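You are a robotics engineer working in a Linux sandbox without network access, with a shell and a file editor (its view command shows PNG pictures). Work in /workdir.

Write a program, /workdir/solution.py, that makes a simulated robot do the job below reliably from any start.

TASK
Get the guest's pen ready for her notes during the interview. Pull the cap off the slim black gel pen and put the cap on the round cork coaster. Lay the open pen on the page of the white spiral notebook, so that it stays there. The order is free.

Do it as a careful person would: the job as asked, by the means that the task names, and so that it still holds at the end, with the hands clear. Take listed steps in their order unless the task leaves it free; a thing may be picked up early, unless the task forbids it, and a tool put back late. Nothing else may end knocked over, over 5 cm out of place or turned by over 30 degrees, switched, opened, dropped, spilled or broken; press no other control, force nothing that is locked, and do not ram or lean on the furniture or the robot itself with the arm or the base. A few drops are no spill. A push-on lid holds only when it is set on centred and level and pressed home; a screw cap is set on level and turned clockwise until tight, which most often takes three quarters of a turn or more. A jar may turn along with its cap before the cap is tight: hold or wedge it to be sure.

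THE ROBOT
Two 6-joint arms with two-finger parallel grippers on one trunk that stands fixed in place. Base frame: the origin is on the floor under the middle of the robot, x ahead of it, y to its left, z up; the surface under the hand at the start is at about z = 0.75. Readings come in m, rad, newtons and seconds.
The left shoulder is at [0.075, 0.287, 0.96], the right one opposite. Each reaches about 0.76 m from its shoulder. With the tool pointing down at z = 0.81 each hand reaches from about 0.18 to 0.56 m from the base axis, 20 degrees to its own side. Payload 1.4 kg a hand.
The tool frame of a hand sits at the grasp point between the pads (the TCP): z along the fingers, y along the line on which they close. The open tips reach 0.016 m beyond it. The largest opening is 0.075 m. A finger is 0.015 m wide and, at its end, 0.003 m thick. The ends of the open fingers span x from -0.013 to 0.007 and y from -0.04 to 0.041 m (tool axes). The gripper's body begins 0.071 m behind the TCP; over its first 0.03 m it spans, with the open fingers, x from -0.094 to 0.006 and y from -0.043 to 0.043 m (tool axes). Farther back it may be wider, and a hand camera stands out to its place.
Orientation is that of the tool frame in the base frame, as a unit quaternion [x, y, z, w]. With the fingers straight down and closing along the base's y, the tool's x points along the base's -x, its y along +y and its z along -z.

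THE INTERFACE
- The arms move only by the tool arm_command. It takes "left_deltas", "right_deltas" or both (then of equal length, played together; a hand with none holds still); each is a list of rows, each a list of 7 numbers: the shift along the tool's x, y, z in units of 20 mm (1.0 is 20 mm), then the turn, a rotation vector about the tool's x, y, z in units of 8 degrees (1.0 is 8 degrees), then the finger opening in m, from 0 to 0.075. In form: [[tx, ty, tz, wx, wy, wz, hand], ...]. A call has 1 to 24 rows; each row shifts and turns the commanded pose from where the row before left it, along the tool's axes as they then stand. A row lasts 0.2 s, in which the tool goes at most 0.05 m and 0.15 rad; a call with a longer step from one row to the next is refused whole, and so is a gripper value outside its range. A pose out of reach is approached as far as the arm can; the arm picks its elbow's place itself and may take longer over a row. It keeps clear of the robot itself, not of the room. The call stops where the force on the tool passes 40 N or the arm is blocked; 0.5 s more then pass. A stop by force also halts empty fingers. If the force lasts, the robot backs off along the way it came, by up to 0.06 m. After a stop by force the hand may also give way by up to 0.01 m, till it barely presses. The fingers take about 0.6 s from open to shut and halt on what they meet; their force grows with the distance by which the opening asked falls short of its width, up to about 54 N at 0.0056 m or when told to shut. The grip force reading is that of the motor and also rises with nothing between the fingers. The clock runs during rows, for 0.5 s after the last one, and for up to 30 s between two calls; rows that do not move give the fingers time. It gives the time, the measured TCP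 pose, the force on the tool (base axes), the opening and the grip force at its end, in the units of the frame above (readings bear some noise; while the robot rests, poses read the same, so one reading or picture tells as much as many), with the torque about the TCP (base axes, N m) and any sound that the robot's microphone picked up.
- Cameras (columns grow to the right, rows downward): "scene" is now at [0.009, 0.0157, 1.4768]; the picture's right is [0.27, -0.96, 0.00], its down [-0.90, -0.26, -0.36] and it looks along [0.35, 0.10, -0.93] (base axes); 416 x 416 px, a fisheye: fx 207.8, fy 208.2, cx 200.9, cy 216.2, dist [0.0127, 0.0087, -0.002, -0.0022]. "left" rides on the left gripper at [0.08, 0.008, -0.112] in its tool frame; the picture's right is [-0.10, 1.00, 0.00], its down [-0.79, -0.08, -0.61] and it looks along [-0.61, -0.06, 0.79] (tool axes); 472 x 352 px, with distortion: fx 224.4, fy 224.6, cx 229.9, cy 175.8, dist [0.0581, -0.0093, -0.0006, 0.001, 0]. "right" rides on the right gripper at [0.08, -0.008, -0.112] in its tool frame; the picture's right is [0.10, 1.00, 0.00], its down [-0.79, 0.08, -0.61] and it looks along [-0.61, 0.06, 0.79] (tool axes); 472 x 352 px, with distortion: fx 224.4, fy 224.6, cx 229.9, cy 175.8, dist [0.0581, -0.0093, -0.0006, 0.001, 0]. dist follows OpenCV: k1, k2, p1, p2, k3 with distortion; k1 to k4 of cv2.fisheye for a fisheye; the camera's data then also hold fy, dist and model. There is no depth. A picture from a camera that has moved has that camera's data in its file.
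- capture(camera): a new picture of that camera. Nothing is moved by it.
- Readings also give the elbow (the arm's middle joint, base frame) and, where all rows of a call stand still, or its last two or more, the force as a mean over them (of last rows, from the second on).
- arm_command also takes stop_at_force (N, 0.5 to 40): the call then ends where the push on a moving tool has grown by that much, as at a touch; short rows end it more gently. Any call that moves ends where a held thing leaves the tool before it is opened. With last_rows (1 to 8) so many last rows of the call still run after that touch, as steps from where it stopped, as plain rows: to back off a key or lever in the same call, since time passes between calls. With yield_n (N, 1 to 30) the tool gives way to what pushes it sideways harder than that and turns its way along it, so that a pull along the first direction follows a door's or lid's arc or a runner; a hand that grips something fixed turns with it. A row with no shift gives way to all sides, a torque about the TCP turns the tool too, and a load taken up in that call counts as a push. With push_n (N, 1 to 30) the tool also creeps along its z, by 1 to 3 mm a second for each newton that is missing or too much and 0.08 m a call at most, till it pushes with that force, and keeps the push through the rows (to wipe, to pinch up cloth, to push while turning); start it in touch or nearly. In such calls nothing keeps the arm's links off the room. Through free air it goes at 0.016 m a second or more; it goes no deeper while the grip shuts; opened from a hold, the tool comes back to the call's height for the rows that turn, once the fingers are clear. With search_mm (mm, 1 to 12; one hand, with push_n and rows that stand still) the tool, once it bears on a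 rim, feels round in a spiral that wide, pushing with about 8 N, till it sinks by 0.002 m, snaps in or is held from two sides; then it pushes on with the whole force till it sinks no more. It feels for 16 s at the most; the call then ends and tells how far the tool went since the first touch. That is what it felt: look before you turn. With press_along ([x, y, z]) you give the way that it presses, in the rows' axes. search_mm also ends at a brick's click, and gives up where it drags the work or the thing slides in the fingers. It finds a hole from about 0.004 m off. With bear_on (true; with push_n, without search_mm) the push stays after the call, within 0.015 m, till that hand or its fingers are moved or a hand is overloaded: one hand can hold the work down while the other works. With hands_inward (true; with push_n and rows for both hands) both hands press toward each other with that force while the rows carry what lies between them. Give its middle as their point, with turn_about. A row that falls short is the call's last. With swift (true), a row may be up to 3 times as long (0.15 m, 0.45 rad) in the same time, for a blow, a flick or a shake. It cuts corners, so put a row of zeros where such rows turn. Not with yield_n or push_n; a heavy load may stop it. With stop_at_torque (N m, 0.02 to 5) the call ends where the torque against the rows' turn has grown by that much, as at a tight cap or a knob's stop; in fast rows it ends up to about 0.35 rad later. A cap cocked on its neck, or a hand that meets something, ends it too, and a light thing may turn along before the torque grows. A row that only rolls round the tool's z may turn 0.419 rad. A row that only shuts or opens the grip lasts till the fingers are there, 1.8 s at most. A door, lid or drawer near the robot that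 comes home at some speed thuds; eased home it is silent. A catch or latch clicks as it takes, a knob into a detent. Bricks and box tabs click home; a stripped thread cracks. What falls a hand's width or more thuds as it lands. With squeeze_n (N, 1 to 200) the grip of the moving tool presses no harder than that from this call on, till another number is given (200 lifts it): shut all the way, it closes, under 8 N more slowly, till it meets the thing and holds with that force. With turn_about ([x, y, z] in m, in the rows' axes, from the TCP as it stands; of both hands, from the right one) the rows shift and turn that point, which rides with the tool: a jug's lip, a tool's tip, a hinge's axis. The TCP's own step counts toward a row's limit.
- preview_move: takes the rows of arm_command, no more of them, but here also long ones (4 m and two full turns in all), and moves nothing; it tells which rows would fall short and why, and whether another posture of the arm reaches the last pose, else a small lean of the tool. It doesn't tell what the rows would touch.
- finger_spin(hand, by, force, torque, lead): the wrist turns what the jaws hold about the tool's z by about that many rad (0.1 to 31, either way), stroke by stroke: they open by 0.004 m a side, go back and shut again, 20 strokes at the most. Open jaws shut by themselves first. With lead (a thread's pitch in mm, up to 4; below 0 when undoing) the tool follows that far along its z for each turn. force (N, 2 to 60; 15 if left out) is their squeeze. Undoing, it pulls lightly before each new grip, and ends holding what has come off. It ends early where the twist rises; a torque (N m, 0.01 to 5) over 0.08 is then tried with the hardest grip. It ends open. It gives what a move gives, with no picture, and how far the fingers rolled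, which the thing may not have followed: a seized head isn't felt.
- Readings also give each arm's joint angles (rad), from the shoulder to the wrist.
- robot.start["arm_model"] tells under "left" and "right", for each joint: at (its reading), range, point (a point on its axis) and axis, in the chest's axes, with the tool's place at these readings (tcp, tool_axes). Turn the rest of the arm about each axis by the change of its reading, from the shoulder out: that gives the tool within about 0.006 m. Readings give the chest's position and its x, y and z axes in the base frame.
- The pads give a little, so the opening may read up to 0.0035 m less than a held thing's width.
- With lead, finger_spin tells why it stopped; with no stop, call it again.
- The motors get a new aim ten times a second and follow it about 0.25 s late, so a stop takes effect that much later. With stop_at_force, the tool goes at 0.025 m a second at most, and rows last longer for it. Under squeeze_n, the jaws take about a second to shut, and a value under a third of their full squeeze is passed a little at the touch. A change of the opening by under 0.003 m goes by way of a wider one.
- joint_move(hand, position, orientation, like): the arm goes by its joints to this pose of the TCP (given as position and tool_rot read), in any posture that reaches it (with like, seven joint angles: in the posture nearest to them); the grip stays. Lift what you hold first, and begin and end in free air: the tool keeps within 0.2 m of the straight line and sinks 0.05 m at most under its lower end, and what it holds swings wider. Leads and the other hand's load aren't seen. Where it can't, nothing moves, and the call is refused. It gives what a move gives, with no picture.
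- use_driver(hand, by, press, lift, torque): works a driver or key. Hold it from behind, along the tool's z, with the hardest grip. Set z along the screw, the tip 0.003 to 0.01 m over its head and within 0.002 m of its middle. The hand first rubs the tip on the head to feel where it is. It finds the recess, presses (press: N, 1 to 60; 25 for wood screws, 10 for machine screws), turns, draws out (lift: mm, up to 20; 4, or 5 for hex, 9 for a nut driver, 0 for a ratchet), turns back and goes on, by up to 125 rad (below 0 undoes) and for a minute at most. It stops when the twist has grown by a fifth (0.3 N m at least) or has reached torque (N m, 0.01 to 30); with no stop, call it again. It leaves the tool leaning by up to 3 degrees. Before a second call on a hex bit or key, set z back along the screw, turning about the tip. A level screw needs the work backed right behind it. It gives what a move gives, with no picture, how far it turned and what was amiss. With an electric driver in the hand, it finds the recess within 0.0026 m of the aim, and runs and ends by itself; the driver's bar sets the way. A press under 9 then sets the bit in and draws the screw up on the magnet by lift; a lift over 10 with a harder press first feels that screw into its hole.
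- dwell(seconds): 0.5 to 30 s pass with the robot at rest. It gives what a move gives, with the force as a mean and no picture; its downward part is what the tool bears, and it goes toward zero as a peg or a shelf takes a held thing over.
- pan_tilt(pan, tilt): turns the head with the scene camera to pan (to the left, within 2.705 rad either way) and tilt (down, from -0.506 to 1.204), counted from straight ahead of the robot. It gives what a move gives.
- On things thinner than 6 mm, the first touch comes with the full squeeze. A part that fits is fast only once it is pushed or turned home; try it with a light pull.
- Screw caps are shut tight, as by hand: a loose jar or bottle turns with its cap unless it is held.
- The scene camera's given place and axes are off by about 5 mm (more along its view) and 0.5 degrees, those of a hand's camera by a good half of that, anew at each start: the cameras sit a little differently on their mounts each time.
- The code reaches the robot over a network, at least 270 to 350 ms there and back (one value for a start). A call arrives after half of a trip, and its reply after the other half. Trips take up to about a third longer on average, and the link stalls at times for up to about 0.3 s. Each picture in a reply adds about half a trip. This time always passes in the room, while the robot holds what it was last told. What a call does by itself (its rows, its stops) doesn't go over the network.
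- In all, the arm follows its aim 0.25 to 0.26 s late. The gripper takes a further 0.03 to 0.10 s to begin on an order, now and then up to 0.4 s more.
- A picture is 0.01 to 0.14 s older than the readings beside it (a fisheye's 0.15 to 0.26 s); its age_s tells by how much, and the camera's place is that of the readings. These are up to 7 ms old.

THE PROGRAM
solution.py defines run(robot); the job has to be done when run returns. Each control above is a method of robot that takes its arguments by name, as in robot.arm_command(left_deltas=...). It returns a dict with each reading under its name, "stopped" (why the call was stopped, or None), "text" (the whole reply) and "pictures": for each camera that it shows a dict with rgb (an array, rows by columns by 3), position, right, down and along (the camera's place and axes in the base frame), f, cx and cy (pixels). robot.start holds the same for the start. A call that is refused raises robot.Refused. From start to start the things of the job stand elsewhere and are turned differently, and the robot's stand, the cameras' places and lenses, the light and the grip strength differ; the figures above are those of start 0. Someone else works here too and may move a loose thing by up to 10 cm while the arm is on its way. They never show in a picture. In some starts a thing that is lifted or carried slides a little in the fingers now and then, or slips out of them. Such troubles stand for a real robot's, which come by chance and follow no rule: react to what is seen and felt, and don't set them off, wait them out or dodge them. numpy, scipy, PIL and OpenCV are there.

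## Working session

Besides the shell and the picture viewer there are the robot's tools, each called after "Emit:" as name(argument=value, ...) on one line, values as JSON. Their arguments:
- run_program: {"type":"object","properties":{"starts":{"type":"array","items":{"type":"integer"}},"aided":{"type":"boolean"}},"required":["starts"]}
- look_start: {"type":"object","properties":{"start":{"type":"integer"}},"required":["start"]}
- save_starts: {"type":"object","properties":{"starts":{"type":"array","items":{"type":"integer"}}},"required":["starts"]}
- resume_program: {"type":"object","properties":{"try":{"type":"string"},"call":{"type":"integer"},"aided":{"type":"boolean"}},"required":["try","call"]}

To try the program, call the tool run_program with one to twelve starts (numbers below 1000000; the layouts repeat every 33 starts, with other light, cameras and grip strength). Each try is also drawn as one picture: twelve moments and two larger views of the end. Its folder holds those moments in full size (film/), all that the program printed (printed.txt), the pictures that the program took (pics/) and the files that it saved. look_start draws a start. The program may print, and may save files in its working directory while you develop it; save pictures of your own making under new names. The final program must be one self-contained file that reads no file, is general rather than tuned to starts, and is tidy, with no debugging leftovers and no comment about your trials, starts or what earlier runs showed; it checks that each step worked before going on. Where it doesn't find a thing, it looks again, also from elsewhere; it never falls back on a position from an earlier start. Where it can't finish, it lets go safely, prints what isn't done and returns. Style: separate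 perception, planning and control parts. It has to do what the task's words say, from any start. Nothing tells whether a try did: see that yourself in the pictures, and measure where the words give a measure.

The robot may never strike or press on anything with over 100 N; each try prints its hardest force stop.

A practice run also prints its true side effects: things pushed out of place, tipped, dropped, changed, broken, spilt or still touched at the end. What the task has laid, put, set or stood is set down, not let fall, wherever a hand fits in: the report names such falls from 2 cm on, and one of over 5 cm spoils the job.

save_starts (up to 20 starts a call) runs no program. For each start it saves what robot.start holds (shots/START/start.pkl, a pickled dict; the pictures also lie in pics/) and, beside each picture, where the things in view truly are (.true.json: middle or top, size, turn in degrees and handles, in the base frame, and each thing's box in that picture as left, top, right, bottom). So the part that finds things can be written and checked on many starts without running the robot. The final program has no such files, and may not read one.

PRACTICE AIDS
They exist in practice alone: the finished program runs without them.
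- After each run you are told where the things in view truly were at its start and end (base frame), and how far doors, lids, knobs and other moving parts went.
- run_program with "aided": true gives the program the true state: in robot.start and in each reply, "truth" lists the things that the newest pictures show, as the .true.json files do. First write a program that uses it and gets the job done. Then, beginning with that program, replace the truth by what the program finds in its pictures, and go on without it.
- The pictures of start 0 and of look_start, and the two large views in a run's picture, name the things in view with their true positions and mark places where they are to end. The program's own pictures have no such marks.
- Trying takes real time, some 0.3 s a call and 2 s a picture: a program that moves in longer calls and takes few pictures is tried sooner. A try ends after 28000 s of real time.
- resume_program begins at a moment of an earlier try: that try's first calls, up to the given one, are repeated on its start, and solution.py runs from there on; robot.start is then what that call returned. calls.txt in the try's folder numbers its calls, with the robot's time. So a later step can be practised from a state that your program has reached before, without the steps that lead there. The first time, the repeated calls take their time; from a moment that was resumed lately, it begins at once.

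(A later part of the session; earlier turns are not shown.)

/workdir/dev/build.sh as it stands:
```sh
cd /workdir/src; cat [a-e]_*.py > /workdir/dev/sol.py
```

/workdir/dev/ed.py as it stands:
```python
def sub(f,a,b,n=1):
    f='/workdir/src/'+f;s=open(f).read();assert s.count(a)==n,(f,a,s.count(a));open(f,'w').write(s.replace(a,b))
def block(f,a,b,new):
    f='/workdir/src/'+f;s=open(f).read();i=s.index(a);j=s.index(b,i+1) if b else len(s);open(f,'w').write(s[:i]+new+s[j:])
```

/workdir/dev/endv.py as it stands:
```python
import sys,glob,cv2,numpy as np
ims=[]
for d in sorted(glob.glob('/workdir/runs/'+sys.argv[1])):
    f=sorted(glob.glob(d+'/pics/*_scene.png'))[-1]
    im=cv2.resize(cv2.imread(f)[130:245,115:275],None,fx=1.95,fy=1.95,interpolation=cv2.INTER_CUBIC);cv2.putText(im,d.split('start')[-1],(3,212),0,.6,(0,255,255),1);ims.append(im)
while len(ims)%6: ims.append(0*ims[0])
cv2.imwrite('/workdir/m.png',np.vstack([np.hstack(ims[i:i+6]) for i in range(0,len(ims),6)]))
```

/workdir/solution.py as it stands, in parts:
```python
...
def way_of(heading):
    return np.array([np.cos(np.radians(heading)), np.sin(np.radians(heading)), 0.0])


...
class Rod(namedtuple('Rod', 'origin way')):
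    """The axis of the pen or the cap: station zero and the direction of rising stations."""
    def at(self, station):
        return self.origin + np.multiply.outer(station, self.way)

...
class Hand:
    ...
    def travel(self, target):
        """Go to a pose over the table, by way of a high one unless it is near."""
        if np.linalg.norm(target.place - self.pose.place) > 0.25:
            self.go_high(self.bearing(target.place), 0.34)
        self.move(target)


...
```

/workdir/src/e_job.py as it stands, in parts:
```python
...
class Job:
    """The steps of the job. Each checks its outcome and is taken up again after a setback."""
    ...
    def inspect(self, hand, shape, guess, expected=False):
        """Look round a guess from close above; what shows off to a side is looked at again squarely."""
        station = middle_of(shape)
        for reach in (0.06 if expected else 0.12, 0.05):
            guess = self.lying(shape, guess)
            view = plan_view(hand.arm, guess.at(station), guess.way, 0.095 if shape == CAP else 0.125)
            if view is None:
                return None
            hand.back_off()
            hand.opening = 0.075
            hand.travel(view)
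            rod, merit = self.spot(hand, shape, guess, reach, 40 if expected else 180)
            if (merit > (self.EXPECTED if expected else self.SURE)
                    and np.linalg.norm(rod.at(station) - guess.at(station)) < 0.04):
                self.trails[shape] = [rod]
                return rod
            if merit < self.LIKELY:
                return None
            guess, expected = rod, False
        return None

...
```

View /workdir/m.png

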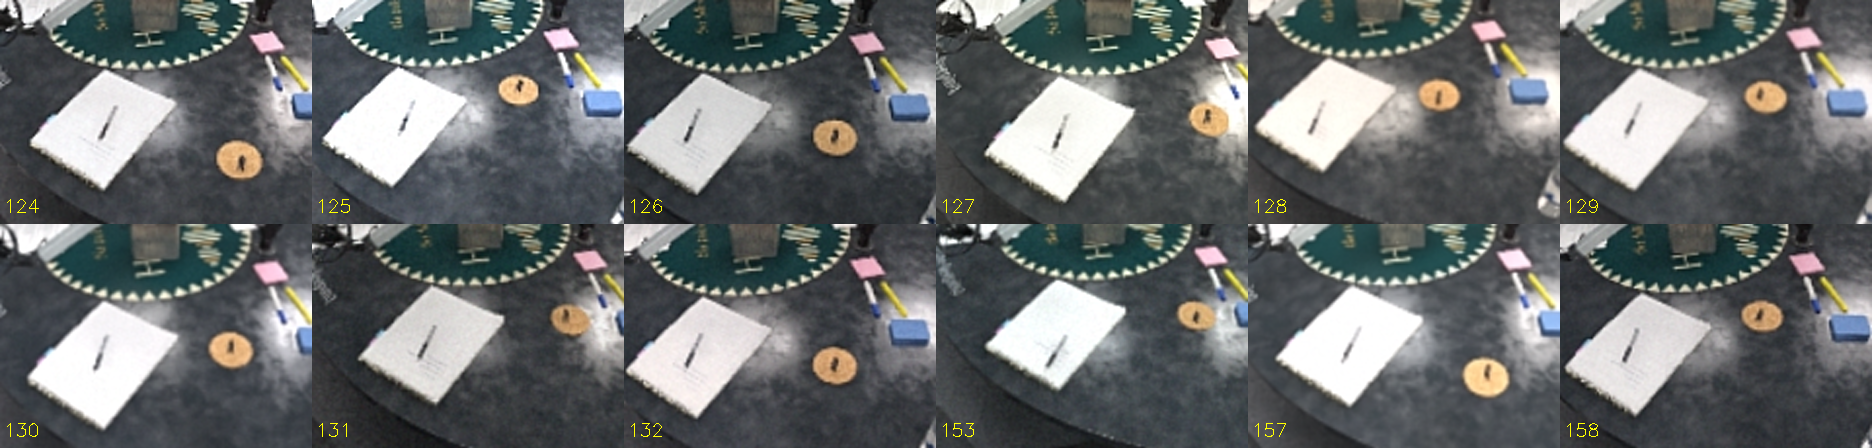

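View /workdir/runs/020_start128/film.png

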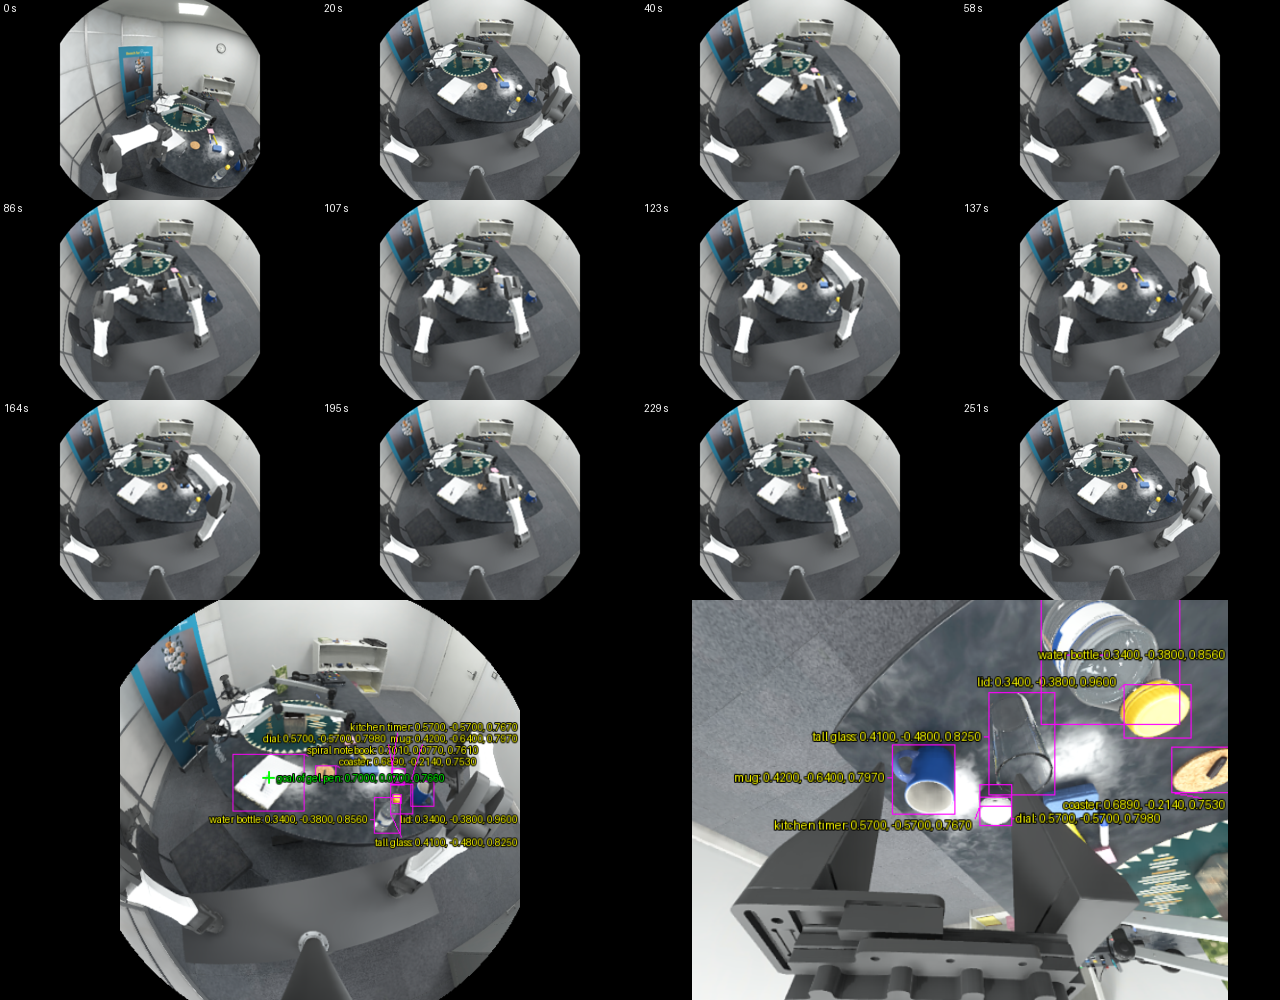

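Emit:
run_program(starts=[33001,66002,99003,132004,165005,198006,231007,264008,297009,330010,363011,396012])

```text
start 33001: the program ran to its end; ended at 185 s after 82 calls; force stops 0; side effects: none; picture: runs/021_start33001/film.png
truly, at the start (base frame, m): gel pen middle [0.47, -0.089, 0.755], turned -120.0 degrees; coaster middle [0.613, -0.278, 0.753], turned 98.0 degrees; spiral notebook middle [0.601, 0.077, 0.761], turned 45.0 degrees; lid middle [0.24, -0.38, 0.96], turned 19.0 degrees; water bottle middle [0.24, -0.38, 0.856], turned 19.0 degrees; pen cap middle [0.532, -0.126, 0.756], turned -120.0 degrees; tall glass middle [0.31, -0.48, 0.825], turned 0.0 degrees
truly, at the end (base frame, m): gel pen middle [0.593, 0.077, 0.768], turned -115.0 degrees; coaster middle [0.613, -0.278, 0.753], turned 98.0 degrees; spiral notebook middle [0.601, 0.077, 0.761], turned 45.0 degrees; lid middle [0.24, -0.38, 0.96], turned 19.0 degrees; tall glass middle [0.31, -0.48, 0.825], turned 0.0 degrees; water bottle middle [0.24, -0.38, 0.856], turned 19.0 degrees; mug middle [0.32, -0.64, 0.797], turned -160.0 degrees; dial middle [0.47, -0.57, 0.798], turned to 0.0 degrees (shut 0.0, open 355.0); kitchen timer middle [0.47, -0.57, 0.767], turned 10.0 degrees; sponge middle [0.55, -0.44, 0.766]; highlighter cap middle [0.634, -0.454, 0.759], turned 98.0 degrees
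truly, parts that move: dial turns from 0 (shut) to 355 (open) degrees: 0 at the start, 0 to 0 on the way, 0 at the end; guest boom forearm turns from 0 (shut) to 45 (open) degrees: -0 at the start, -0 to -0 on the way, -0 at the end; guest boom arm turns from 0 (shut) to 45 (open) degrees: -0 at the start, -0 to -0 on the way, -0 at the end; guest shock mount turns from 0 (shut) to 20 (open) degrees: -0 at the start, -0 to -0 on the way, -0 at the end; guest microphone clamp slides from -2 (shut) to 3 (open) mm: -0 at the start, -0 to -0 on the way, -0 at the end; guest pop screen turns from 0 (shut) to 150 (open) degrees: -0 at the start, -0 to -0 on the way, -0 at the end
Done.

start 66002: the program ran to its end; ended at 198 s after 89 calls; force stops 0; side effects: none; picture: runs/021_start66002/film.png
truly, at the start (base frame, m): gel pen middle [0.52, -0.189, 0.755], turned -120.0 degrees; coaster middle [0.659, -0.335, 0.753], turned 16.0 degrees; spiral notebook middle [0.651, -0.023, 0.761], turned 45.0 degrees; water bottle middle [0.29, -0.48, 0.856], turned 20.0 degrees; pen cap middle [0.582, -0.226, 0.756], turned -120.0 degrees; tall glass middle [0.36, -0.58, 0.825], turned 0.0 degrees; sponge middle [0.6, -0.54, 0.766]
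truly, at the end (base frame, m): gel pen middle [0.627, -0.001, 0.768], turned -116.0 degrees; coaster middle [0.655, -0.343, 0.753], turned 17.0 degrees; spiral notebook middle [0.651, -0.023, 0.761], turned 45.0 degrees; lid middle [0.29, -0.48, 0.96], turned 20.0 degrees; water bottle middle [0.29, -0.48, 0.856], turned 20.0 degrees; tall glass middle [0.36, -0.58, 0.825], turned 0.0 degrees; mug middle [0.37, -0.74, 0.797], turned -160.0 degrees; dial middle [0.52, -0.67, 0.798], turned to 0.0 degrees (shut 0.0, open 355.0); kitchen timer middle [0.52, -0.67, 0.767], turned 10.0 degrees; sponge middle [0.6, -0.54, 0.766]
truly, parts that move: dial turns from 0 (shut) to 355 (open) degrees: 0 at the start, 0 to 0 on the way, 0 at the end; guest boom forearm turns from 0 (shut) to 45 (open) degrees: -0 at the start, -0 to -0 on the way, -0 at the end; guest boom arm turns from 0 (shut) to 45 (open) degrees: -0 at the start, -0 to -0 on the way, -0 at the end; guest shock mount turns from 0 (shut) to 20 (open) degrees: -0 at the start, -0 to -0 on the way, -0 at the end; guest microphone clamp slides from -2 (shut) to 3 (open) mm: -0 at the start, -0 to -0 on the way, -0 at the end; guest pop screen turns from 0 (shut) to 150 (open) degrees: -0 at the start, -0 to -0 on the way, -0 at the end
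Done.

start 99003: the program ran to its end; ended at 180 s after 81 calls; force stops 0; side effects: none; picture: runs/021_start99003/film.png
truly, at the start (base frame, m): gel pen middle [0.52, -0.139, 0.755], turned -120.0 degrees; coaster middle [0.472, -0.3, 0.753], turned 140.0 degrees; spiral notebook middle [0.651, 0.027, 0.761], turned 45.0 degrees; lid middle [0.29, -0.43, 0.96], turned 20.0 degrees; water bottle middle [0.29, -0.43, 0.856], turned 20.0 degrees; pen cap middle [0.582, -0.176, 0.756], turned -120.0 degrees; tall glass middle [0.36, -0.53, 0.825], turned 0.0 degrees
truly, at the end (base frame, m): gel pen middle [0.631, 0.044, 0.768], turned -116.0 degrees; coaster middle [0.475, -0.295, 0.753], turned 141.0 degrees; spiral notebook middle [0.651, 0.027, 0.761], turned 45.0 degrees; lid middle [0.29, -0.43, 0.96], turned 20.0 degrees; water bottle middle [0.29, -0.43, 0.856], turned 20.0 degrees; tall glass middle [0.36, -0.53, 0.825], turned 0.0 degrees; mug middle [0.37, -0.69, 0.797], turned -160.0 degrees; dial middle [0.52, -0.62, 0.798], turned to 0.0 degrees (shut 0.0, open 355.0); kitchen timer middle [0.52, -0.62, 0.767], turned 10.0 degrees; pen cap middle [0.483, -0.291, 0.761], turned -114.0 degrees; sponge middle [0.6, -0.49, 0.766]
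truly, parts that move: dial turns from 0 (shut) to 355 (open) degrees: 0 at the start, 0 to 0 on the way, 0 at the end; guest boom forearm turns from 0 (shut) to 45 (open) degrees: -0 at the start, -0 to -0 on the way, -0 at the end; guest boom arm turns from 0 (shut) to 45 (open) degrees: -0 at the start, -0 to -0 on the way, -0 at the end; guest shock mount turns from 0 (shut) to 20 (open) degrees: -0 at the start, -0 to -0 on the way, -0 at the end; guest microphone clamp slides from -2 (shut) to 3 (open) mm: -0 at the start, -0 to -0 on the way, -0 at the end; guest pop screen turns from 0 (shut) to 150 (open) degrees: -0 at the start, -0 to -0 on the way, -0 at the end
Done.

start 132004: the program ran to its end; ended at 191 s after 87 calls; force stops 0; side effects: none; picture: runs/021_start132004/film.png
truly, at the start (base frame, m): gel pen middle [0.47, -0.089, 0.755], turned -120.0 degrees; coaster middle [0.501, -0.251, 0.753], turned -107.0 degrees; spiral notebook middle [0.601, 0.077, 0.761], turned 45.0 degrees; tall glass middle [0.31, -0.48, 0.825], turned 0.0 degrees; lid middle [0.24, -0.38, 0.96], turned 19.0 degrees; mug middle [0.32, -0.64, 0.797], turned -160.0 degrees; water bottle middle [0.24, -0.38, 0.856], turned 19.0 degrees; dial middle [0.47, -0.57, 0.798], turned to 0.0 degrees (shut 0.0, open 355.0); kitchen timer middle [0.47, -0.57, 0.767], turned 10.0 degrees; sponge middle [0.55, -0.44, 0.766]; pen cap middle [0.532, -0.126, 0.756], turned -120.0 degrees; highlighter cap middle [0.634, -0.454, 0.759], turned 98.0 degrees; marker pen cap middle [0.643, -0.385, 0.759], turned 85.0 degrees; guest pop screen middle [0.716, 0.331, 1.06], turned to -0.0 degrees (shut 0.0, open 150.0); highlighter middle [0.681, -0.448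, 0.758], turned 98.0 degrees; guest microphone middle [0.786, 0.294, 0.982], turned -28.0 degrees
truly, at the end (base frame, m): gel pen middle [0.589, 0.078, 0.768], turned -118.0 degrees; coaster middle [0.502, -0.251, 0.753], turned -107.0 degrees; spiral notebook middle [0.601, 0.077, 0.761], turned 45.0 degrees; lid middle [0.24, -0.38, 0.96], turned 19.0 degrees; tall glass middle [0.31, -0.48, 0.825], turned 0.0 degrees; water bottle middle [0.24, -0.38, 0.856], turned 19.0 degrees; mug middle [0.32, -0.64, 0.797], turned -160.0 degrees; dial middle [0.47, -0.57, 0.798], turned to 0.0 degrees (shut 0.0, open 355.0); kitchen timer middle [0.47, -0.57, 0.767], turned 10.0 degrees; sponge middle [0.55, -0.44, 0.766]; pen cap middle [0.506, -0.248, 0.762], turned -115.0 degrees; highlighter cap middle [0.634, -0.454, 0.759], turned 98.0 degrees
truly, parts that move: dial turns from 0 (shut) to 355 (open) degrees: 0 at the start, 0 to 0 on the way, 0 at the end; guest pop screen turns from 0 (shut) to 150 (open) degrees: -0 at the start, -0 to -0 on the way, -0 at the end; guest boom forearm turns from 0 (shut) to 45 (open) degrees: -0 at the start, -0 to -0 on the way, -0 at the end; guest boom arm turns from 0 (shut) to 45 (open) degrees: -0 at the start, -0 to -0 on the way, -0 at the end; guest shock mount turns from 0 (shut) to 20 (open) degrees: -0 at the start, -0 to -0 on the way, -0 at the end; guest microphone clamp slides from -2 (shut) to 3 (open) mm: -0 at the start, -0 to -0 on the way, -0 at the end
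Done.

start 165005: the program ran to its end; ended at 185 s after 80 calls; force stops 0; side effects: none; picture: runs/021_start165005/film.png
truly, at the start (base frame, m): gel pen middle [0.52, -0.139, 0.755], turned -120.0 degrees; coaster middle [0.513, -0.319, 0.753], turned 76.0 degrees; spiral notebook middle [0.651, 0.027, 0.761], turned 45.0 degrees; water bottle middle [0.29, -0.43, 0.856], turned 20.0 degrees; pen cap middle [0.582, -0.176, 0.756], turned -120.0 degrees; sponge middle [0.6, -0.49, 0.766]; marker pen cap middle [0.693, -0.435, 0.759], turned 85.0 degrees
truly, at the end (base frame, m): gel pen middle [0.633, 0.029, 0.768], turned -117.0 degrees; coaster middle [0.514, -0.319, 0.753], turned 76.0 degrees; spiral notebook middle [0.651, 0.028, 0.761], turned 45.0 degrees; lid middle [0.29, -0.43, 0.96], turned 20.0 degrees; water bottle middle [0.29, -0.43, 0.856], turned 20.0 degrees; tall glass middle [0.36, -0.53, 0.825], turned 0.0 degrees; mug middle [0.37, -0.69, 0.797], turned -160.0 degrees; dial middle [0.52, -0.62, 0.798], turned to 0.0 degrees (shut 0.0, open 355.0); kitchen timer middle [0.52, -0.62, 0.767], turned 10.0 degrees; pen cap middle [0.512, -0.32, 0.762], turned -116.0 degrees; sponge middle [0.6, -0.49, 0.766]
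truly, parts that move: dial turns from 0 (shut) to 355 (open) degrees: 0 at the start, 0 to 0 on the way, 0 at the end; guest boom forearm turns from 0 (shut) to 45 (open) degrees: -0 at the start, -0 to -0 on the way, -0 at the end; guest boom arm turns from 0 (shut) to 45 (open) degrees: -0 at the start, -0 to -0 on the way, -0 at the end; guest shock mount turns from 0 (shut) to 20 (open) degrees: -0 at the start, -0 to -0 on the way, -0 at the end; guest microphone clamp slides from -2 (shut) to 3 (open) mm: -0 at the start, -0 to -0 on the way, -0 at the end; guest pop screen turns from 0 (shut) to 150 (open) degrees: -0 at the start, -0 to -0 on the way, -0 at the end
Done.

start 198006: the program ran to its end; ended at 192 s after 86 calls; force stops 0; side effects: none; picture: runs/021_start198006/film.png
truly, at the start (base frame, m): gel pen middle [0.47, -0.089, 0.755], turned -120.0 degrees; coaster middle [0.4, -0.237, 0.753], turned -156.0 degrees; spiral notebook middle [0.601, 0.077, 0.761], turned 45.0 degrees; water bottle middle [0.24, -0.38, 0.856], turned 19.0 degrees; pen cap middle [0.532, -0.126, 0.756], turned -120.0 degrees; tall glass middle [0.31, -0.48, 0.825], turned 0.0 degrees; sponge middle [0.55, -0.44, 0.766]; guest pop screen middle [0.716, 0.331, 1.06], turned to -0.0 degrees (shut 0.0, open 150.0); guest microphone middle [0.786, 0.294, 0.982], turned -28.0 degrees; guest shock mount middle [0.802, 0.272, 0.954], turned to -0.0 degrees (shut 0.0, open 20.0); highlighter cap middle [0.634, -0.454, 0.759], turned 98.0 degrees; kitchen timer middle [0.47, -0.57, 0.767], turned 10.0 degrees; guest boom forearm middle [0.831, 0.101, 0.947], turned to -0.0 degrees (shut 0.0, open 45.0)
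truly, at the end (base frame, m): gel pen middle [0.589, 0.073, 0.768], turned -117.0 degrees; coaster middle [0.397, -0.242, 0.753], turned -156.0 degrees; spiral notebook middle [0.601, 0.077, 0.761], turned 45.0 degrees; lid middle [0.24, -0.38, 0.96], turned 19.0 degrees; tall glass middle [0.31, -0.48, 0.825], turned 0.0 degrees; water bottle middle [0.24, -0.38, 0.856], turned 19.0 degrees; mug middle [0.32, -0.64, 0.797], turned -160.0 degrees; dial middle [0.47, -0.57, 0.798], turned to 0.0 degrees (shut 0.0, open 355.0); kitchen timer middle [0.47, -0.57, 0.767], turned 10.0 degrees; sponge middle [0.55, -0.44, 0.766]; pen cap middle [0.395, -0.239, 0.762], turned -113.0 degrees; highlighter cap middle [0.634, -0.454, 0.759], turned 98.0 degrees
truly, parts that move: guest pop screen turns from 0 (shut) to 150 (open) degrees: -0 at the start, -0 to -0 on the way, -0 at the end; guest shock mount turns from 0 (shut) to 20 (open) degrees: -0 at the start, -0 to -0 on the way, -0 at the end; guest boom forearm turns from 0 (shut) to 45 (open) degrees: -0 at the start, -0 to -0 on the way, -0 at the end; dial turns from 0 (shut) to 355 (open) degrees: 0 at the start, 0 to 0 on the way, 0 at the end; guest boom arm turns from 0 (shut) to 45 (open) degrees: -0 at the start, -0 to -0 on the way, -0 at the end; guest microphone clamp slides from -2 (shut) to 3 (open) mm: -0 at the start, -0 to -0 on the way, -0 at the end
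Done.

start 231007: the program ran to its end; ended at 192 s after 85 calls; force stops 0; side effects: none; picture: runs/021_start231007/film.png
truly, at the start (base frame, m): gel pen middle [0.52, -0.139, 0.755], turned -120.0 degrees; coaster middle [0.463, -0.327, 0.753], turned -79.0 degrees; spiral notebook middle [0.651, 0.027, 0.761], turned 45.0 degrees; water bottle middle [0.29, -0.43, 0.856], turned 20.0 degrees; pen cap middle [0.582, -0.176, 0.756], turned -120.0 degrees; tall glass middle [0.36, -0.53, 0.825], turned 0.0 degrees; sponge middle [0.6, -0.49, 0.766]; marker pen cap middle [0.693, -0.435, 0.759], turned 85.0 degrees; highlighter cap middle [0.684, -0.504, 0.759], turned 98.0 degrees; marker pen middle [0.74, -0.44, 0.758], turned 85.0 degrees; highlighter middle [0.731, -0.498, 0.758], turned 98.0 degrees
truly, at the end (base frame, m): gel pen middle [0.642, 0.018, 0.768], turned -119.0 degrees; coaster middle [0.463, -0.327, 0.753], turned -79.0 degrees; spiral notebook middle [0.651, 0.027, 0.761], turned 45.0 degrees; lid middle [0.29, -0.43, 0.96], turned 20.0 degrees; water bottle middle [0.29, -0.43, 0.856], turned 20.0 degrees; tall glass middle [0.36, -0.53, 0.825], turned 0.0 degrees; mug middle [0.37, -0.69, 0.797], turned -160.0 degrees; dial middle [0.52, -0.62, 0.798], turned to 0.0 degrees (shut 0.0, open 355.0); pen cap middle [0.47, -0.334, 0.762], turned -114.0 degrees; kitchen timer middle [0.52, -0.62, 0.767], turned 10.0 degrees; sponge middle [0.6, -0.49, 0.766]
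truly, parts that move: dial turns from 0 (shut) to 355 (open) degrees: 0 at the start, 0 to 0 on the way, 0 at the end; guest boom forearm turns from 0 (shut) to 45 (open) degrees: -0 at the start, -0 to -0 on the way, -0 at the end; guest boom arm turns from 0 (shut) to 45 (open) degrees: -0 at the start, -0 to -0 on the way, -0 at the end; guest shock mount turns from 0 (shut) to 20 (open) degrees: -0 at the start, -0 to -0 on the way, -0 at the end; guest microphone clamp slides from -2 (shut) to 3 (open) mm: -0 at the start, -0 to -0 on the way, -0 at the end; guest pop screen turns from 0 (shut) to 150 (open) degrees: -0 at the start, -0 to -0 on the way, -0 at the end
Done.

start 264008: the program ran to its end; ended at 230 s after 106 calls; force stops 0; side effects: none; picture: runs/021_start264008/film.png
truly, at the start (base frame, m): gel pen middle [0.47, -0.089, 0.755], turned -120.0 degrees; coaster middle [0.432, -0.281, 0.753], turned -10.0 degrees; spiral notebook middle [0.601, 0.077, 0.761], turned 45.0 degrees; water bottle middle [0.24, -0.38, 0.856], turned 20.0 degrees; pen cap middle [0.532, -0.126, 0.756], turned -120.0 degrees; sponge middle [0.55, -0.44, 0.766]; marker pen cap middle [0.643, -0.385, 0.759], turned 85.0 degrees; highlighter cap middle [0.634, -0.454, 0.759], turned 98.0 degrees; marker pen middle [0.69, -0.39, 0.758], turned 85.0 degrees
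truly, at the end (base frame, m): gel pen middle [0.588, 0.082, 0.768], turned -118.0 degrees; coaster middle [0.434, -0.276, 0.753], turned -10.0 degrees; spiral notebook middle [0.601, 0.077, 0.761], turned 45.0 degrees; lid middle [0.24, -0.38, 0.96], turned 20.0 degrees; tall glass middle [0.31, -0.48, 0.825], turned 0.0 degrees; water bottle middle [0.24, -0.38, 0.856], turned 20.0 degrees; mug middle [0.32, -0.64, 0.797], turned -160.0 degrees; dial middle [0.47, -0.57, 0.798], turned to 0.0 degrees (shut 0.0, open 355.0); kitchen timer middle [0.47, -0.57, 0.767], turned 10.0 degrees; pen cap middle [0.436, -0.273, 0.761], turned -114.0 degrees; sponge middle [0.55, -0.44, 0.766]; highlighter cap middle [0.634, -0.454, 0.759], turned 98.0 degrees
truly, parts that move: dial turns from 0 (shut) to 355 (open) degrees: 0 at the start, 0 to 0 on the way, 0 at the end; guest boom forearm turns from 0 (shut) to 45 (open) degrees: -0 at the start, -0 to -0 on the way, -0 at the end; guest boom arm turns from 0 (shut) to 45 (open) degrees: -0 at the start, -0 to -0 on the way, -0 at the end; guest shock mount turns from 0 (shut) to 20 (open) degrees: -0 at the start, -0 to -0 on the way, -0 at the end; guest pop screen turns from 0 (shut) to 150 (open) degrees: -0 at the start, -0 to -0 on the way, -0 at the end
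Setback: the right hand lost its hold.
Done.

start 297009: the program ran to its end; ended at 194 s after 84 calls; force stops 0; side effects: none; picture: runs/021_start297009/film.png
truly, at the start (base frame, m): gel pen middle [0.47, -0.139, 0.755], turned -120.0 degrees; coaster middle [0.631, -0.239, 0.753], turned 77.0 degrees; spiral notebook middle [0.601, 0.027, 0.761], turned 45.0 degrees; lid middle [0.24, -0.43, 0.96], turned 20.0 degrees; water bottle middle [0.24, -0.43, 0.856], turned 20.0 degrees; pen cap middle [0.532, -0.176, 0.756], turned -120.0 degrees; tall glass middle [0.31, -0.53, 0.825], turned 0.0 degrees; guest pop screen middle [0.716, 0.281, 1.06], turned to -0.0 degrees (shut 0.0, open 150.0)
truly, at the end (base frame, m): gel pen middle [0.61, 0.022, 0.768], turned -116.0 degrees; coaster middle [0.629, -0.242, 0.753], turned 76.0 degrees; spiral notebook middle [0.601, 0.027, 0.761], turned 45.0 degrees; lid middle [0.24, -0.43, 0.96], turned 20.0 degrees; water bottle middle [0.24, -0.43, 0.856], turned 20.0 degrees; tall glass middle [0.31, -0.53, 0.825], turned 0.0 degrees; mug middle [0.32, -0.69, 0.797], turned -160.0 degrees; dial middle [0.47, -0.62, 0.798], turned to 0.0 degrees (shut 0.0, open 355.0); kitchen timer middle [0.47, -0.62, 0.767], turned 10.0 degrees; sponge middle [0.55, -0.49, 0.766]; highlighter cap middle [0.634, -0.504, 0.759], turned 98.0 degrees; marker pen cap middle [0.643, -0.435, 0.759], turned 85.0 degrees
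truly, parts that move: guest pop screen turns from 0 (shut) to 150 (open) degrees: -0 at the start, -0 to -0 on the way, -0 at the end; dial turns from 0 (shut) to 355 (open) degrees: 0 at the start, 0 to 0 on the way, 0 at the end; guest boom forearm turns from 0 (shut) to 45 (open) degrees: -0 at the start, -0 to -0 on the way, -0 at the end; guest boom arm turns from 0 (shut) to 45 (open) degrees: -0 at the start, -0 to -0 on the way, -0 at the end; guest shock mount turns from 0 (shut) to 20 (open) degrees: -0 at the start, -0 to -0 on the way, -0 at the end
Done.

start 330010: the program ran to its end; ended at 182 s after 82 calls; force stops 0; side effects: none; picture: runs/021_start330010/film.png
truly, at the start (base frame, m): gel pen middle [0.52, -0.089, 0.755], turned -120.0 degrees; coaster middle [0.513, -0.317, 0.753], turned 2.0 degrees; spiral notebook middle [0.651, 0.077, 0.761], turned 45.0 degrees; lid middle [0.29, -0.38, 0.96], turned 20.0 degrees; tall glass middle [0.36, -0.48, 0.825], turned 0.0 degrees; water bottle middle [0.29, -0.38, 0.856], turned 20.0 degrees; mug middle [0.37, -0.64, 0.797], turned -160.0 degrees; dial middle [0.52, -0.57, 0.798], turned to 0.0 degrees (shut 0.0, open 355.0); kitchen timer middle [0.52, -0.57, 0.767], turned 10.0 degrees; sponge middle [0.6, -0.44, 0.766]; pen cap middle [0.582, -0.126, 0.756], turned -120.0 degrees; highlighter cap middle [0.684, -0.454, 0.759], turned 98.0 degrees; marker pen cap middle [0.693, -0.385, 0.759], turned 85.0 degrees
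truly, at the end (base frame, m): gel pen middle [0.629, 0.089, 0.768], turned -115.0 degrees; coaster middle [0.517, -0.317, 0.753], turned 2.0 degrees; spiral notebook middle [0.651, 0.077, 0.761], turned 45.0 degrees; lid middle [0.29, -0.38, 0.96], turned 20.0 degrees; water bottle middle [0.29, -0.38, 0.856], turned 20.0 degrees; tall glass middle [0.36, -0.48, 0.825], turned 0.0 degrees; mug middle [0.37, -0.64, 0.797], turned -160.0 degrees; dial middle [0.52, -0.57, 0.798], turned to 0.0 degrees (shut 0.0, open 355.0); kitchen timer middle [0.52, -0.57, 0.767], turned 10.0 degrees; pen cap middle [0.521, -0.31, 0.763], turned -111.0 degrees; sponge middle [0.6, -0.44, 0.766]
truly, parts that move: dial turns from 0 (shut) to 355 (open) degrees: 0 at the start, 0 to 0 on the way, 0 at the end; guest pop screen turns from 0 (shut) to 150 (open) degrees: -0 at the start, -0 to -0 on the way, -0 at the end; guest boom forearm turns from 0 (shut) to 45 (open) degrees: -0 at the start, -0 to -0 on the way, -0 at the end; guest boom arm turns from 0 (shut) to 45 (open) degrees: -0 at the start, -0 to -0 on the way, -0 at the end; guest shock mount turns from 0 (shut) to 20 (open) degrees: -0 at the start, -0 to -0 on the way, -0 at the end; guest microphone clamp slides from -2 (shut) to 3 (open) mm: -0 at the start, -0 to -0 on the way, -0 at the end
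Done.

start 363011: the program ran to its end; ended at 198 s after 89 calls; force stops 0; side effects: none; picture: runs/021_start363011/film.png
truly, at the start (base frame, m): gel pen middle [0.47, -0.189, 0.755], turned -120.0 degrees; coaster middle [0.391, -0.341, 0.753], turned 158.0 degrees; spiral notebook middle [0.601, -0.023, 0.761], turned 45.0 degrees; water bottle middle [0.24, -0.48, 0.856], turned 20.0 degrees; pen cap middle [0.532, -0.226, 0.756], turned -120.0 degrees; tall glass middle [0.31, -0.58, 0.825], turned 0.0 degrees; guest pop screen middle [0.716, 0.231, 1.06], turned to -0.0 degrees (shut 0.0, open 150.0); sponge middle [0.55, -0.54, 0.766]
truly, at the end (base frame, m): gel pen middle [0.606, -0.041, 0.768], turned -117.0 degrees; coaster middle [0.388, -0.347, 0.753], turned 158.0 degrees; spiral notebook middle [0.601, -0.024, 0.761], turned 45.0 degrees; lid middle [0.24, -0.48, 0.96], turned 20.0 degrees; water bottle middle [0.24, -0.48, 0.856], turned 20.0 degrees; tall glass middle [0.31, -0.58, 0.825], turned 0.0 degrees; pen cap middle [0.387, -0.344, 0.762], turned -115.0 degrees; mug middle [0.32, -0.74, 0.797], turned -160.0 degrees; dial middle [0.47, -0.67, 0.798], turned to 0.0 degrees (shut 0.0, open 355.0); kitchen timer middle [0.47, -0.67, 0.767], turned 10.0 degrees; sponge middle [0.55, -0.54, 0.766]; highlighter cap middle [0.634, -0.554, 0.759], turned 98.0 degrees; marker pen cap middle [0.643, -0.485, 0.759], turned 85.0 degrees
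truly, parts that move: guest pop screen turns from 0 (shut) to 150 (open) degrees: -0 at the start, -0 to -0 on the way, -0 at the end; dial turns from 0 (shut) to 355 (open) degrees: 0 at the start, 0 to 0 on the way, 0 at the end; guest boom forearm turns from 0 (shut) to 45 (open) degrees: -0 at the start, -0 to -0 on the way, -0 at the end; guest boom arm turns from 0 (shut) to 45 (open) degrees: -0 at the start, -0 to -0 on the way, -0 at the end; guest shock mount turns from 0 (shut) to 20 (open) degrees: -0 at the start, -0 to -0 on the way, -0 at the end; guest microphone clamp slides from -2 (shut) to 3 (open) mm: -0 at the start, -0 to -0 on the way, -0 at the end
Done.

start 396012: the program ran to its end; ended at 196 s after 85 calls; force stops 0; side effects: none; picture: runs/021_start396012/film.png
truly, at the start (base frame, m): gel pen middle [0.52, -0.139, 0.755], turned -120.0 degrees; coaster middle [0.551, -0.317, 0.753], turned 173.0 degrees; spiral notebook middle [0.651, 0.027, 0.761], turned 45.0 degrees; lid middle [0.29, -0.43, 0.96], turned 20.0 degrees; tall glass middle [0.36, -0.53, 0.825], turned 0.0 degrees; water bottle middle [0.29, -0.43, 0.856], turned 20.0 degrees; mug middle [0.37, -0.69, 0.797], turned -160.0 degrees; dial middle [0.52, -0.62, 0.798], turned to 0.0 degrees (shut 0.0, open 355.0); kitchen timer middle [0.52, -0.62, 0.767], turned 10.0 degrees; sponge middle [0.6, -0.49, 0.766]; highlighter cap middle [0.684, -0.504, 0.759], turned 98.0 degrees; marker pen cap middle [0.693, -0.435, 0.759], turned 85.0 degrees
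truly, at the end (base frame, m): gel pen middle [0.633, 0.034, 0.768], turned -118.0 degrees; coaster middle [0.553, -0.317, 0.753], turned 173.0 degrees; spiral notebook middle [0.651, 0.027, 0.761], turned 45.0 degrees; lid middle [0.29, -0.43, 0.96], turned 20.0 degrees; water bottle middle [0.29, -0.43, 0.856], turned 20.0 degrees; tall glass middle [0.36, -0.53, 0.825], turned 0.0 degrees; mug middle [0.37, -0.69, 0.797], turned -160.0 degrees; dial middle [0.52, -0.62, 0.798], turned to 0.0 degrees (shut 0.0, open 355.0); kitchen timer middle [0.52, -0.62, 0.767], turned 10.0 degrees; sponge middle [0.6, -0.49, 0.766]; pen cap middle [0.56, -0.313, 0.762], turned -113.0 degrees
truly, parts that move: dial turns from 0 (shut) to 355 (open) degrees: 0 at the start, 0 to 0 on the way, 0 at the end; guest boom forearm turns from 0 (shut) to 45 (open) degrees: -0 at the start, -0 to -0 on the way, -0 at the end; guest boom arm turns from 0 (shut) to 45 (open) degrees: -0 at the start, -0 to -0 on the way, -0 at the end; guest shock mount turns from 0 (shut) to 20 (open) degrees: -0 at the start, -0 to -0 on the way, -0 at the end; guest microphone clamp slides from -2 (shut) to 3 (open) mm: -0 at the start, -0 to -0 on the way, -0 at the end; guest pop screen turns from 0 (shut) to 150 (open) degrees: -0 at the start, -0 to -0 on the way, -0 at the end
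Done.
```

```bash
cd /workdir; python dev/endv.py '021*'; cp m.png end021.png; cat dev/allpics.py; python dev/allpics.py 020_start128 44:100; cp m.png slip128.png; python dev/allpics.py 021_start264008 8:55; cp m.png slip264008.png
```

```text
import sys,glob,cv2,numpy as np
fs=sorted(glob.glob('/workdir/runs/'+sys.argv[1]+'/pics/*.png'))
a,b=map(int,sys.argv[2].split(':')) if len(sys.argv)>2 else (0,9999)
ims=[]
for f in fs:
    n=int(f.split('/')[-1][:3])
    if a<=n<=b:
        im=cv2.resize(cv2.imread(f),(272,204),interpolation=cv2.INTER_AREA);cv2.putText(im,f.split('/')[-1][:-4],(3,198),0,.5,(0,255,255),1);ims.append(im)
ims=ims[:42]
while len(ims)%7: ims.append(0*ims[0])
cv2.imwrite('/workdir/m.png',np.vstack([np.hstack(ims[i:i+7]) for i in range(0,len(ims),7)]))
```

View /workdir/end021.png

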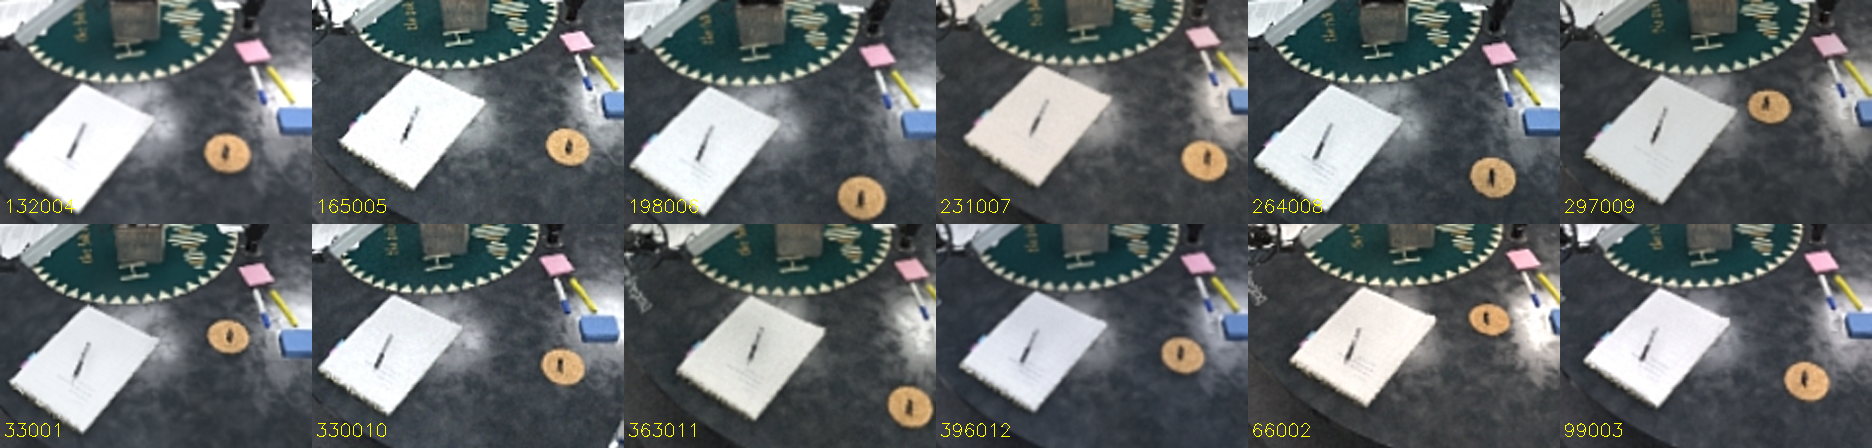

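View /workdir/slip128.png

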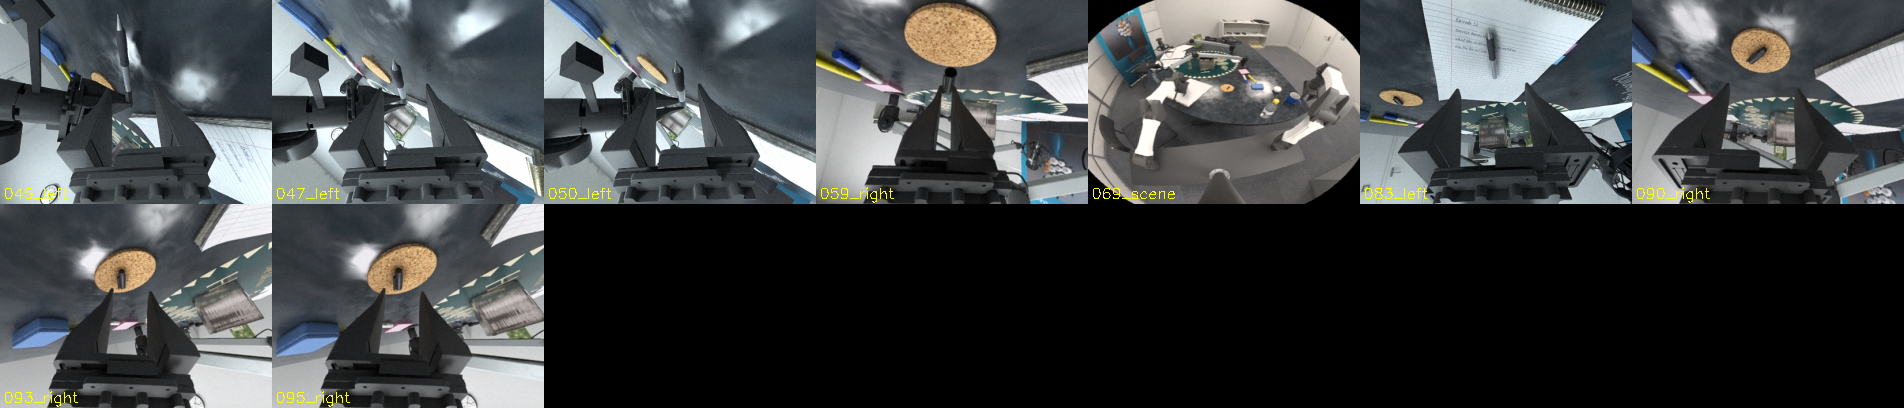

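View /workdir/slip264008.png

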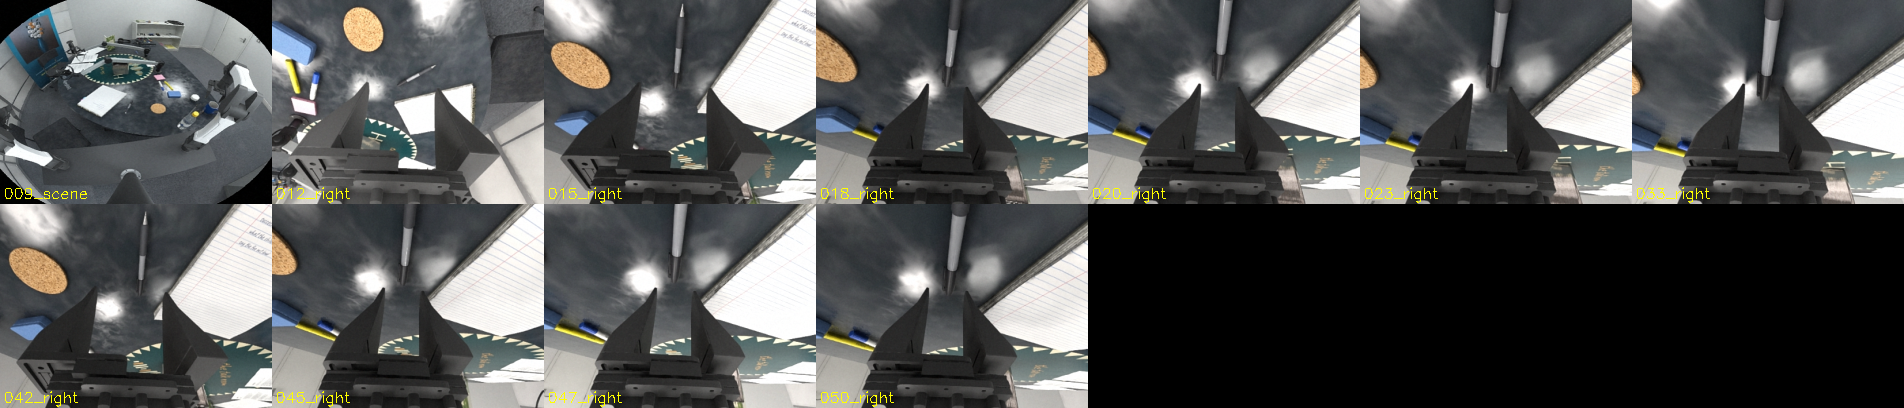

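```bash
cd /workdir; cmp solution.py dev/sol.py && echo same; wc -l solution.py; awk 'length>120' solution.py; grep -n -i -E "open\(|truth|pickle|imwrite|debug|todo|trial|start [0-9]|earlier" solution.py; python - <<'E'
import ast,re
s=open('solution.py').read();t=ast.parse(s)
names={n.name for n in ast.walk(t) if isinstance(n,(ast.FunctionDef,ast.ClassDef))}|{n.id for n in ast.walk(t) if isinstance(n,ast.Name) and isinstance(n.ctx,ast.Store)}
print('used once:',[n for n in names if len(re.findall(r'\b'+n+r'\b',s))<2])
E
grep -n "OutOfReach" solution.py
```

```text
same
1333 solution.py
used once: []
706:class OutOfReach(Setback):
828:            raise OutOfReach(f'the {self.side} arm fell short of its aim')
```

```bash
cd /workdir/dev; python - <<'E'
from ed import *
sub('e_job.py','''            hand.travel(view)
''','''            try:
                hand.travel(view)
            except OutOfReach:
                return None
''')
E
sh build.sh; cat > blocked.py <<'E'
import sys; sys.path.insert(0,'/workdir/dev')
import numpy as np, harness
S=harness.S
def run(robot):
    g,i=S.Job.guesses,S.Job.inspect
    def guesses(s,hand,shape):
        if shape==S.CAP:
            for p,h in (((.35,.08),40),((.28,.11),-40),((.22,.1),20)):
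                w=S.way_of(h);yield S.Rod(np.array([*p,.756])-.123*w,w)
        yield from g(s,hand,shape)
    def inspect(s,hand,shape,guess,expected=False):
        if shape==S.CAP and expected: return None
        r=i(s,hand,shape,guess,expected)
        print('inspect',np.round(guess.at(.123),2),r is not None,[l[l.find('('):] for l in s.body.reading['text'].splitlines() if 'reach' in l])
        return None if guess.at(.123)[0]<.4 else r
    S.Job.guesses,S.Job.inspect=guesses,inspect
    harness.go(robot)
E
cp blocked.py ../solution.py
```

```text
(no output)
```

Emit:
run_program(starts=[29], aided=true)

```text
start 29: the program ran to its end; ended at 217 s after 90 calls; force stops 0; side effects: none; picture: runs/022_start29/film.png
truly, at the start (base frame, m): gel pen middle [0.57, -0.089, 0.755], turned -120.0 degrees; coaster middle [0.685, -0.212, 0.753], turned -81.0 degrees; spiral notebook middle [0.701, 0.077, 0.761], turned 45.0 degrees; water bottle middle [0.34, -0.38, 0.856], turned 20.0 degrees; pen cap middle [0.632, -0.126, 0.756], turned -120.0 degrees; sponge middle [0.65, -0.44, 0.766]
truly, at the end (base frame, m): gel pen middle [0.661, 0.096, 0.768], turned -108.0 degrees; coaster middle [0.686, -0.214, 0.753], turned -81.0 degrees; spiral notebook middle [0.701, 0.077, 0.761], turned 45.0 degrees; lid middle [0.34, -0.38, 0.96], turned 20.0 degrees; water bottle middle [0.34, -0.38, 0.856], turned 20.0 degrees; tall glass middle [0.41, -0.48, 0.825], turned 0.0 degrees; mug middle [0.42, -0.64, 0.797], turned -160.0 degrees; dial middle [0.57, -0.57, 0.798], turned to 0.0 degrees (shut 0.0, open 355.0); kitchen timer middle [0.57, -0.57, 0.767], turned 10.0 degrees
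truly, parts that move: dial turns from 0 (shut) to 355 (open) degrees: 0 at the start, 0 to 0 on the way, 0 at the end; guest boom arm turns from 0 (shut) to 45 (open) degrees: -0 at the start, -0 to -0 on the way, -0 at the end; guest boom forearm turns from 0 (shut) to 45 (open) degrees: -0 at the start, -0 to -0 on the way, -0 at the end; guest shock mount turns from 0 (shut) to 20 (open) degrees: -0 at the start, -0 to -0 on the way, -0 at the end; guest microphone clamp slides from -2 (shut) to 3 (open) mm: -0 at the start, -0 to -0 on the way, -0 at the end; guest pop screen turns from 0 (shut) to 150 (open) degrees: -0 at the start, -0 to -0 on the way, -0 at the end
inspect [ 0.61 -0.15  0.74] True []
inspect [0.35 0.08 0.76] False ['(row 8: the arm would meet the other arm; short by 0.023 m and 0.017 rad)']
inspect [0.28 0.11 0.76] False ['(row 4: the arm would meet the other arm; short by 0.004 m and 0.052 rad)']
inspect [0.22 0.1  0.76] False ['(row 2: the arm would meet the other arm; short by 0.007 m and 0.017 rad)']
inspect [ 0.68 -0.2   0.76] True []
inspect [0.73 0.06 0.79] True []
Done.
calls 90 t 217 cpu 21
```

```bash
cd /workdir; cp dev/sol.py solution.py; cp dev/sol.py dev/sol_v5.py; python -c "import ast;ast.parse(open('solution.py').read())"; md5sum solution.py
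```

```text
5b95db3720bf71e1ce04b8ba9de6a334  solution.py
```

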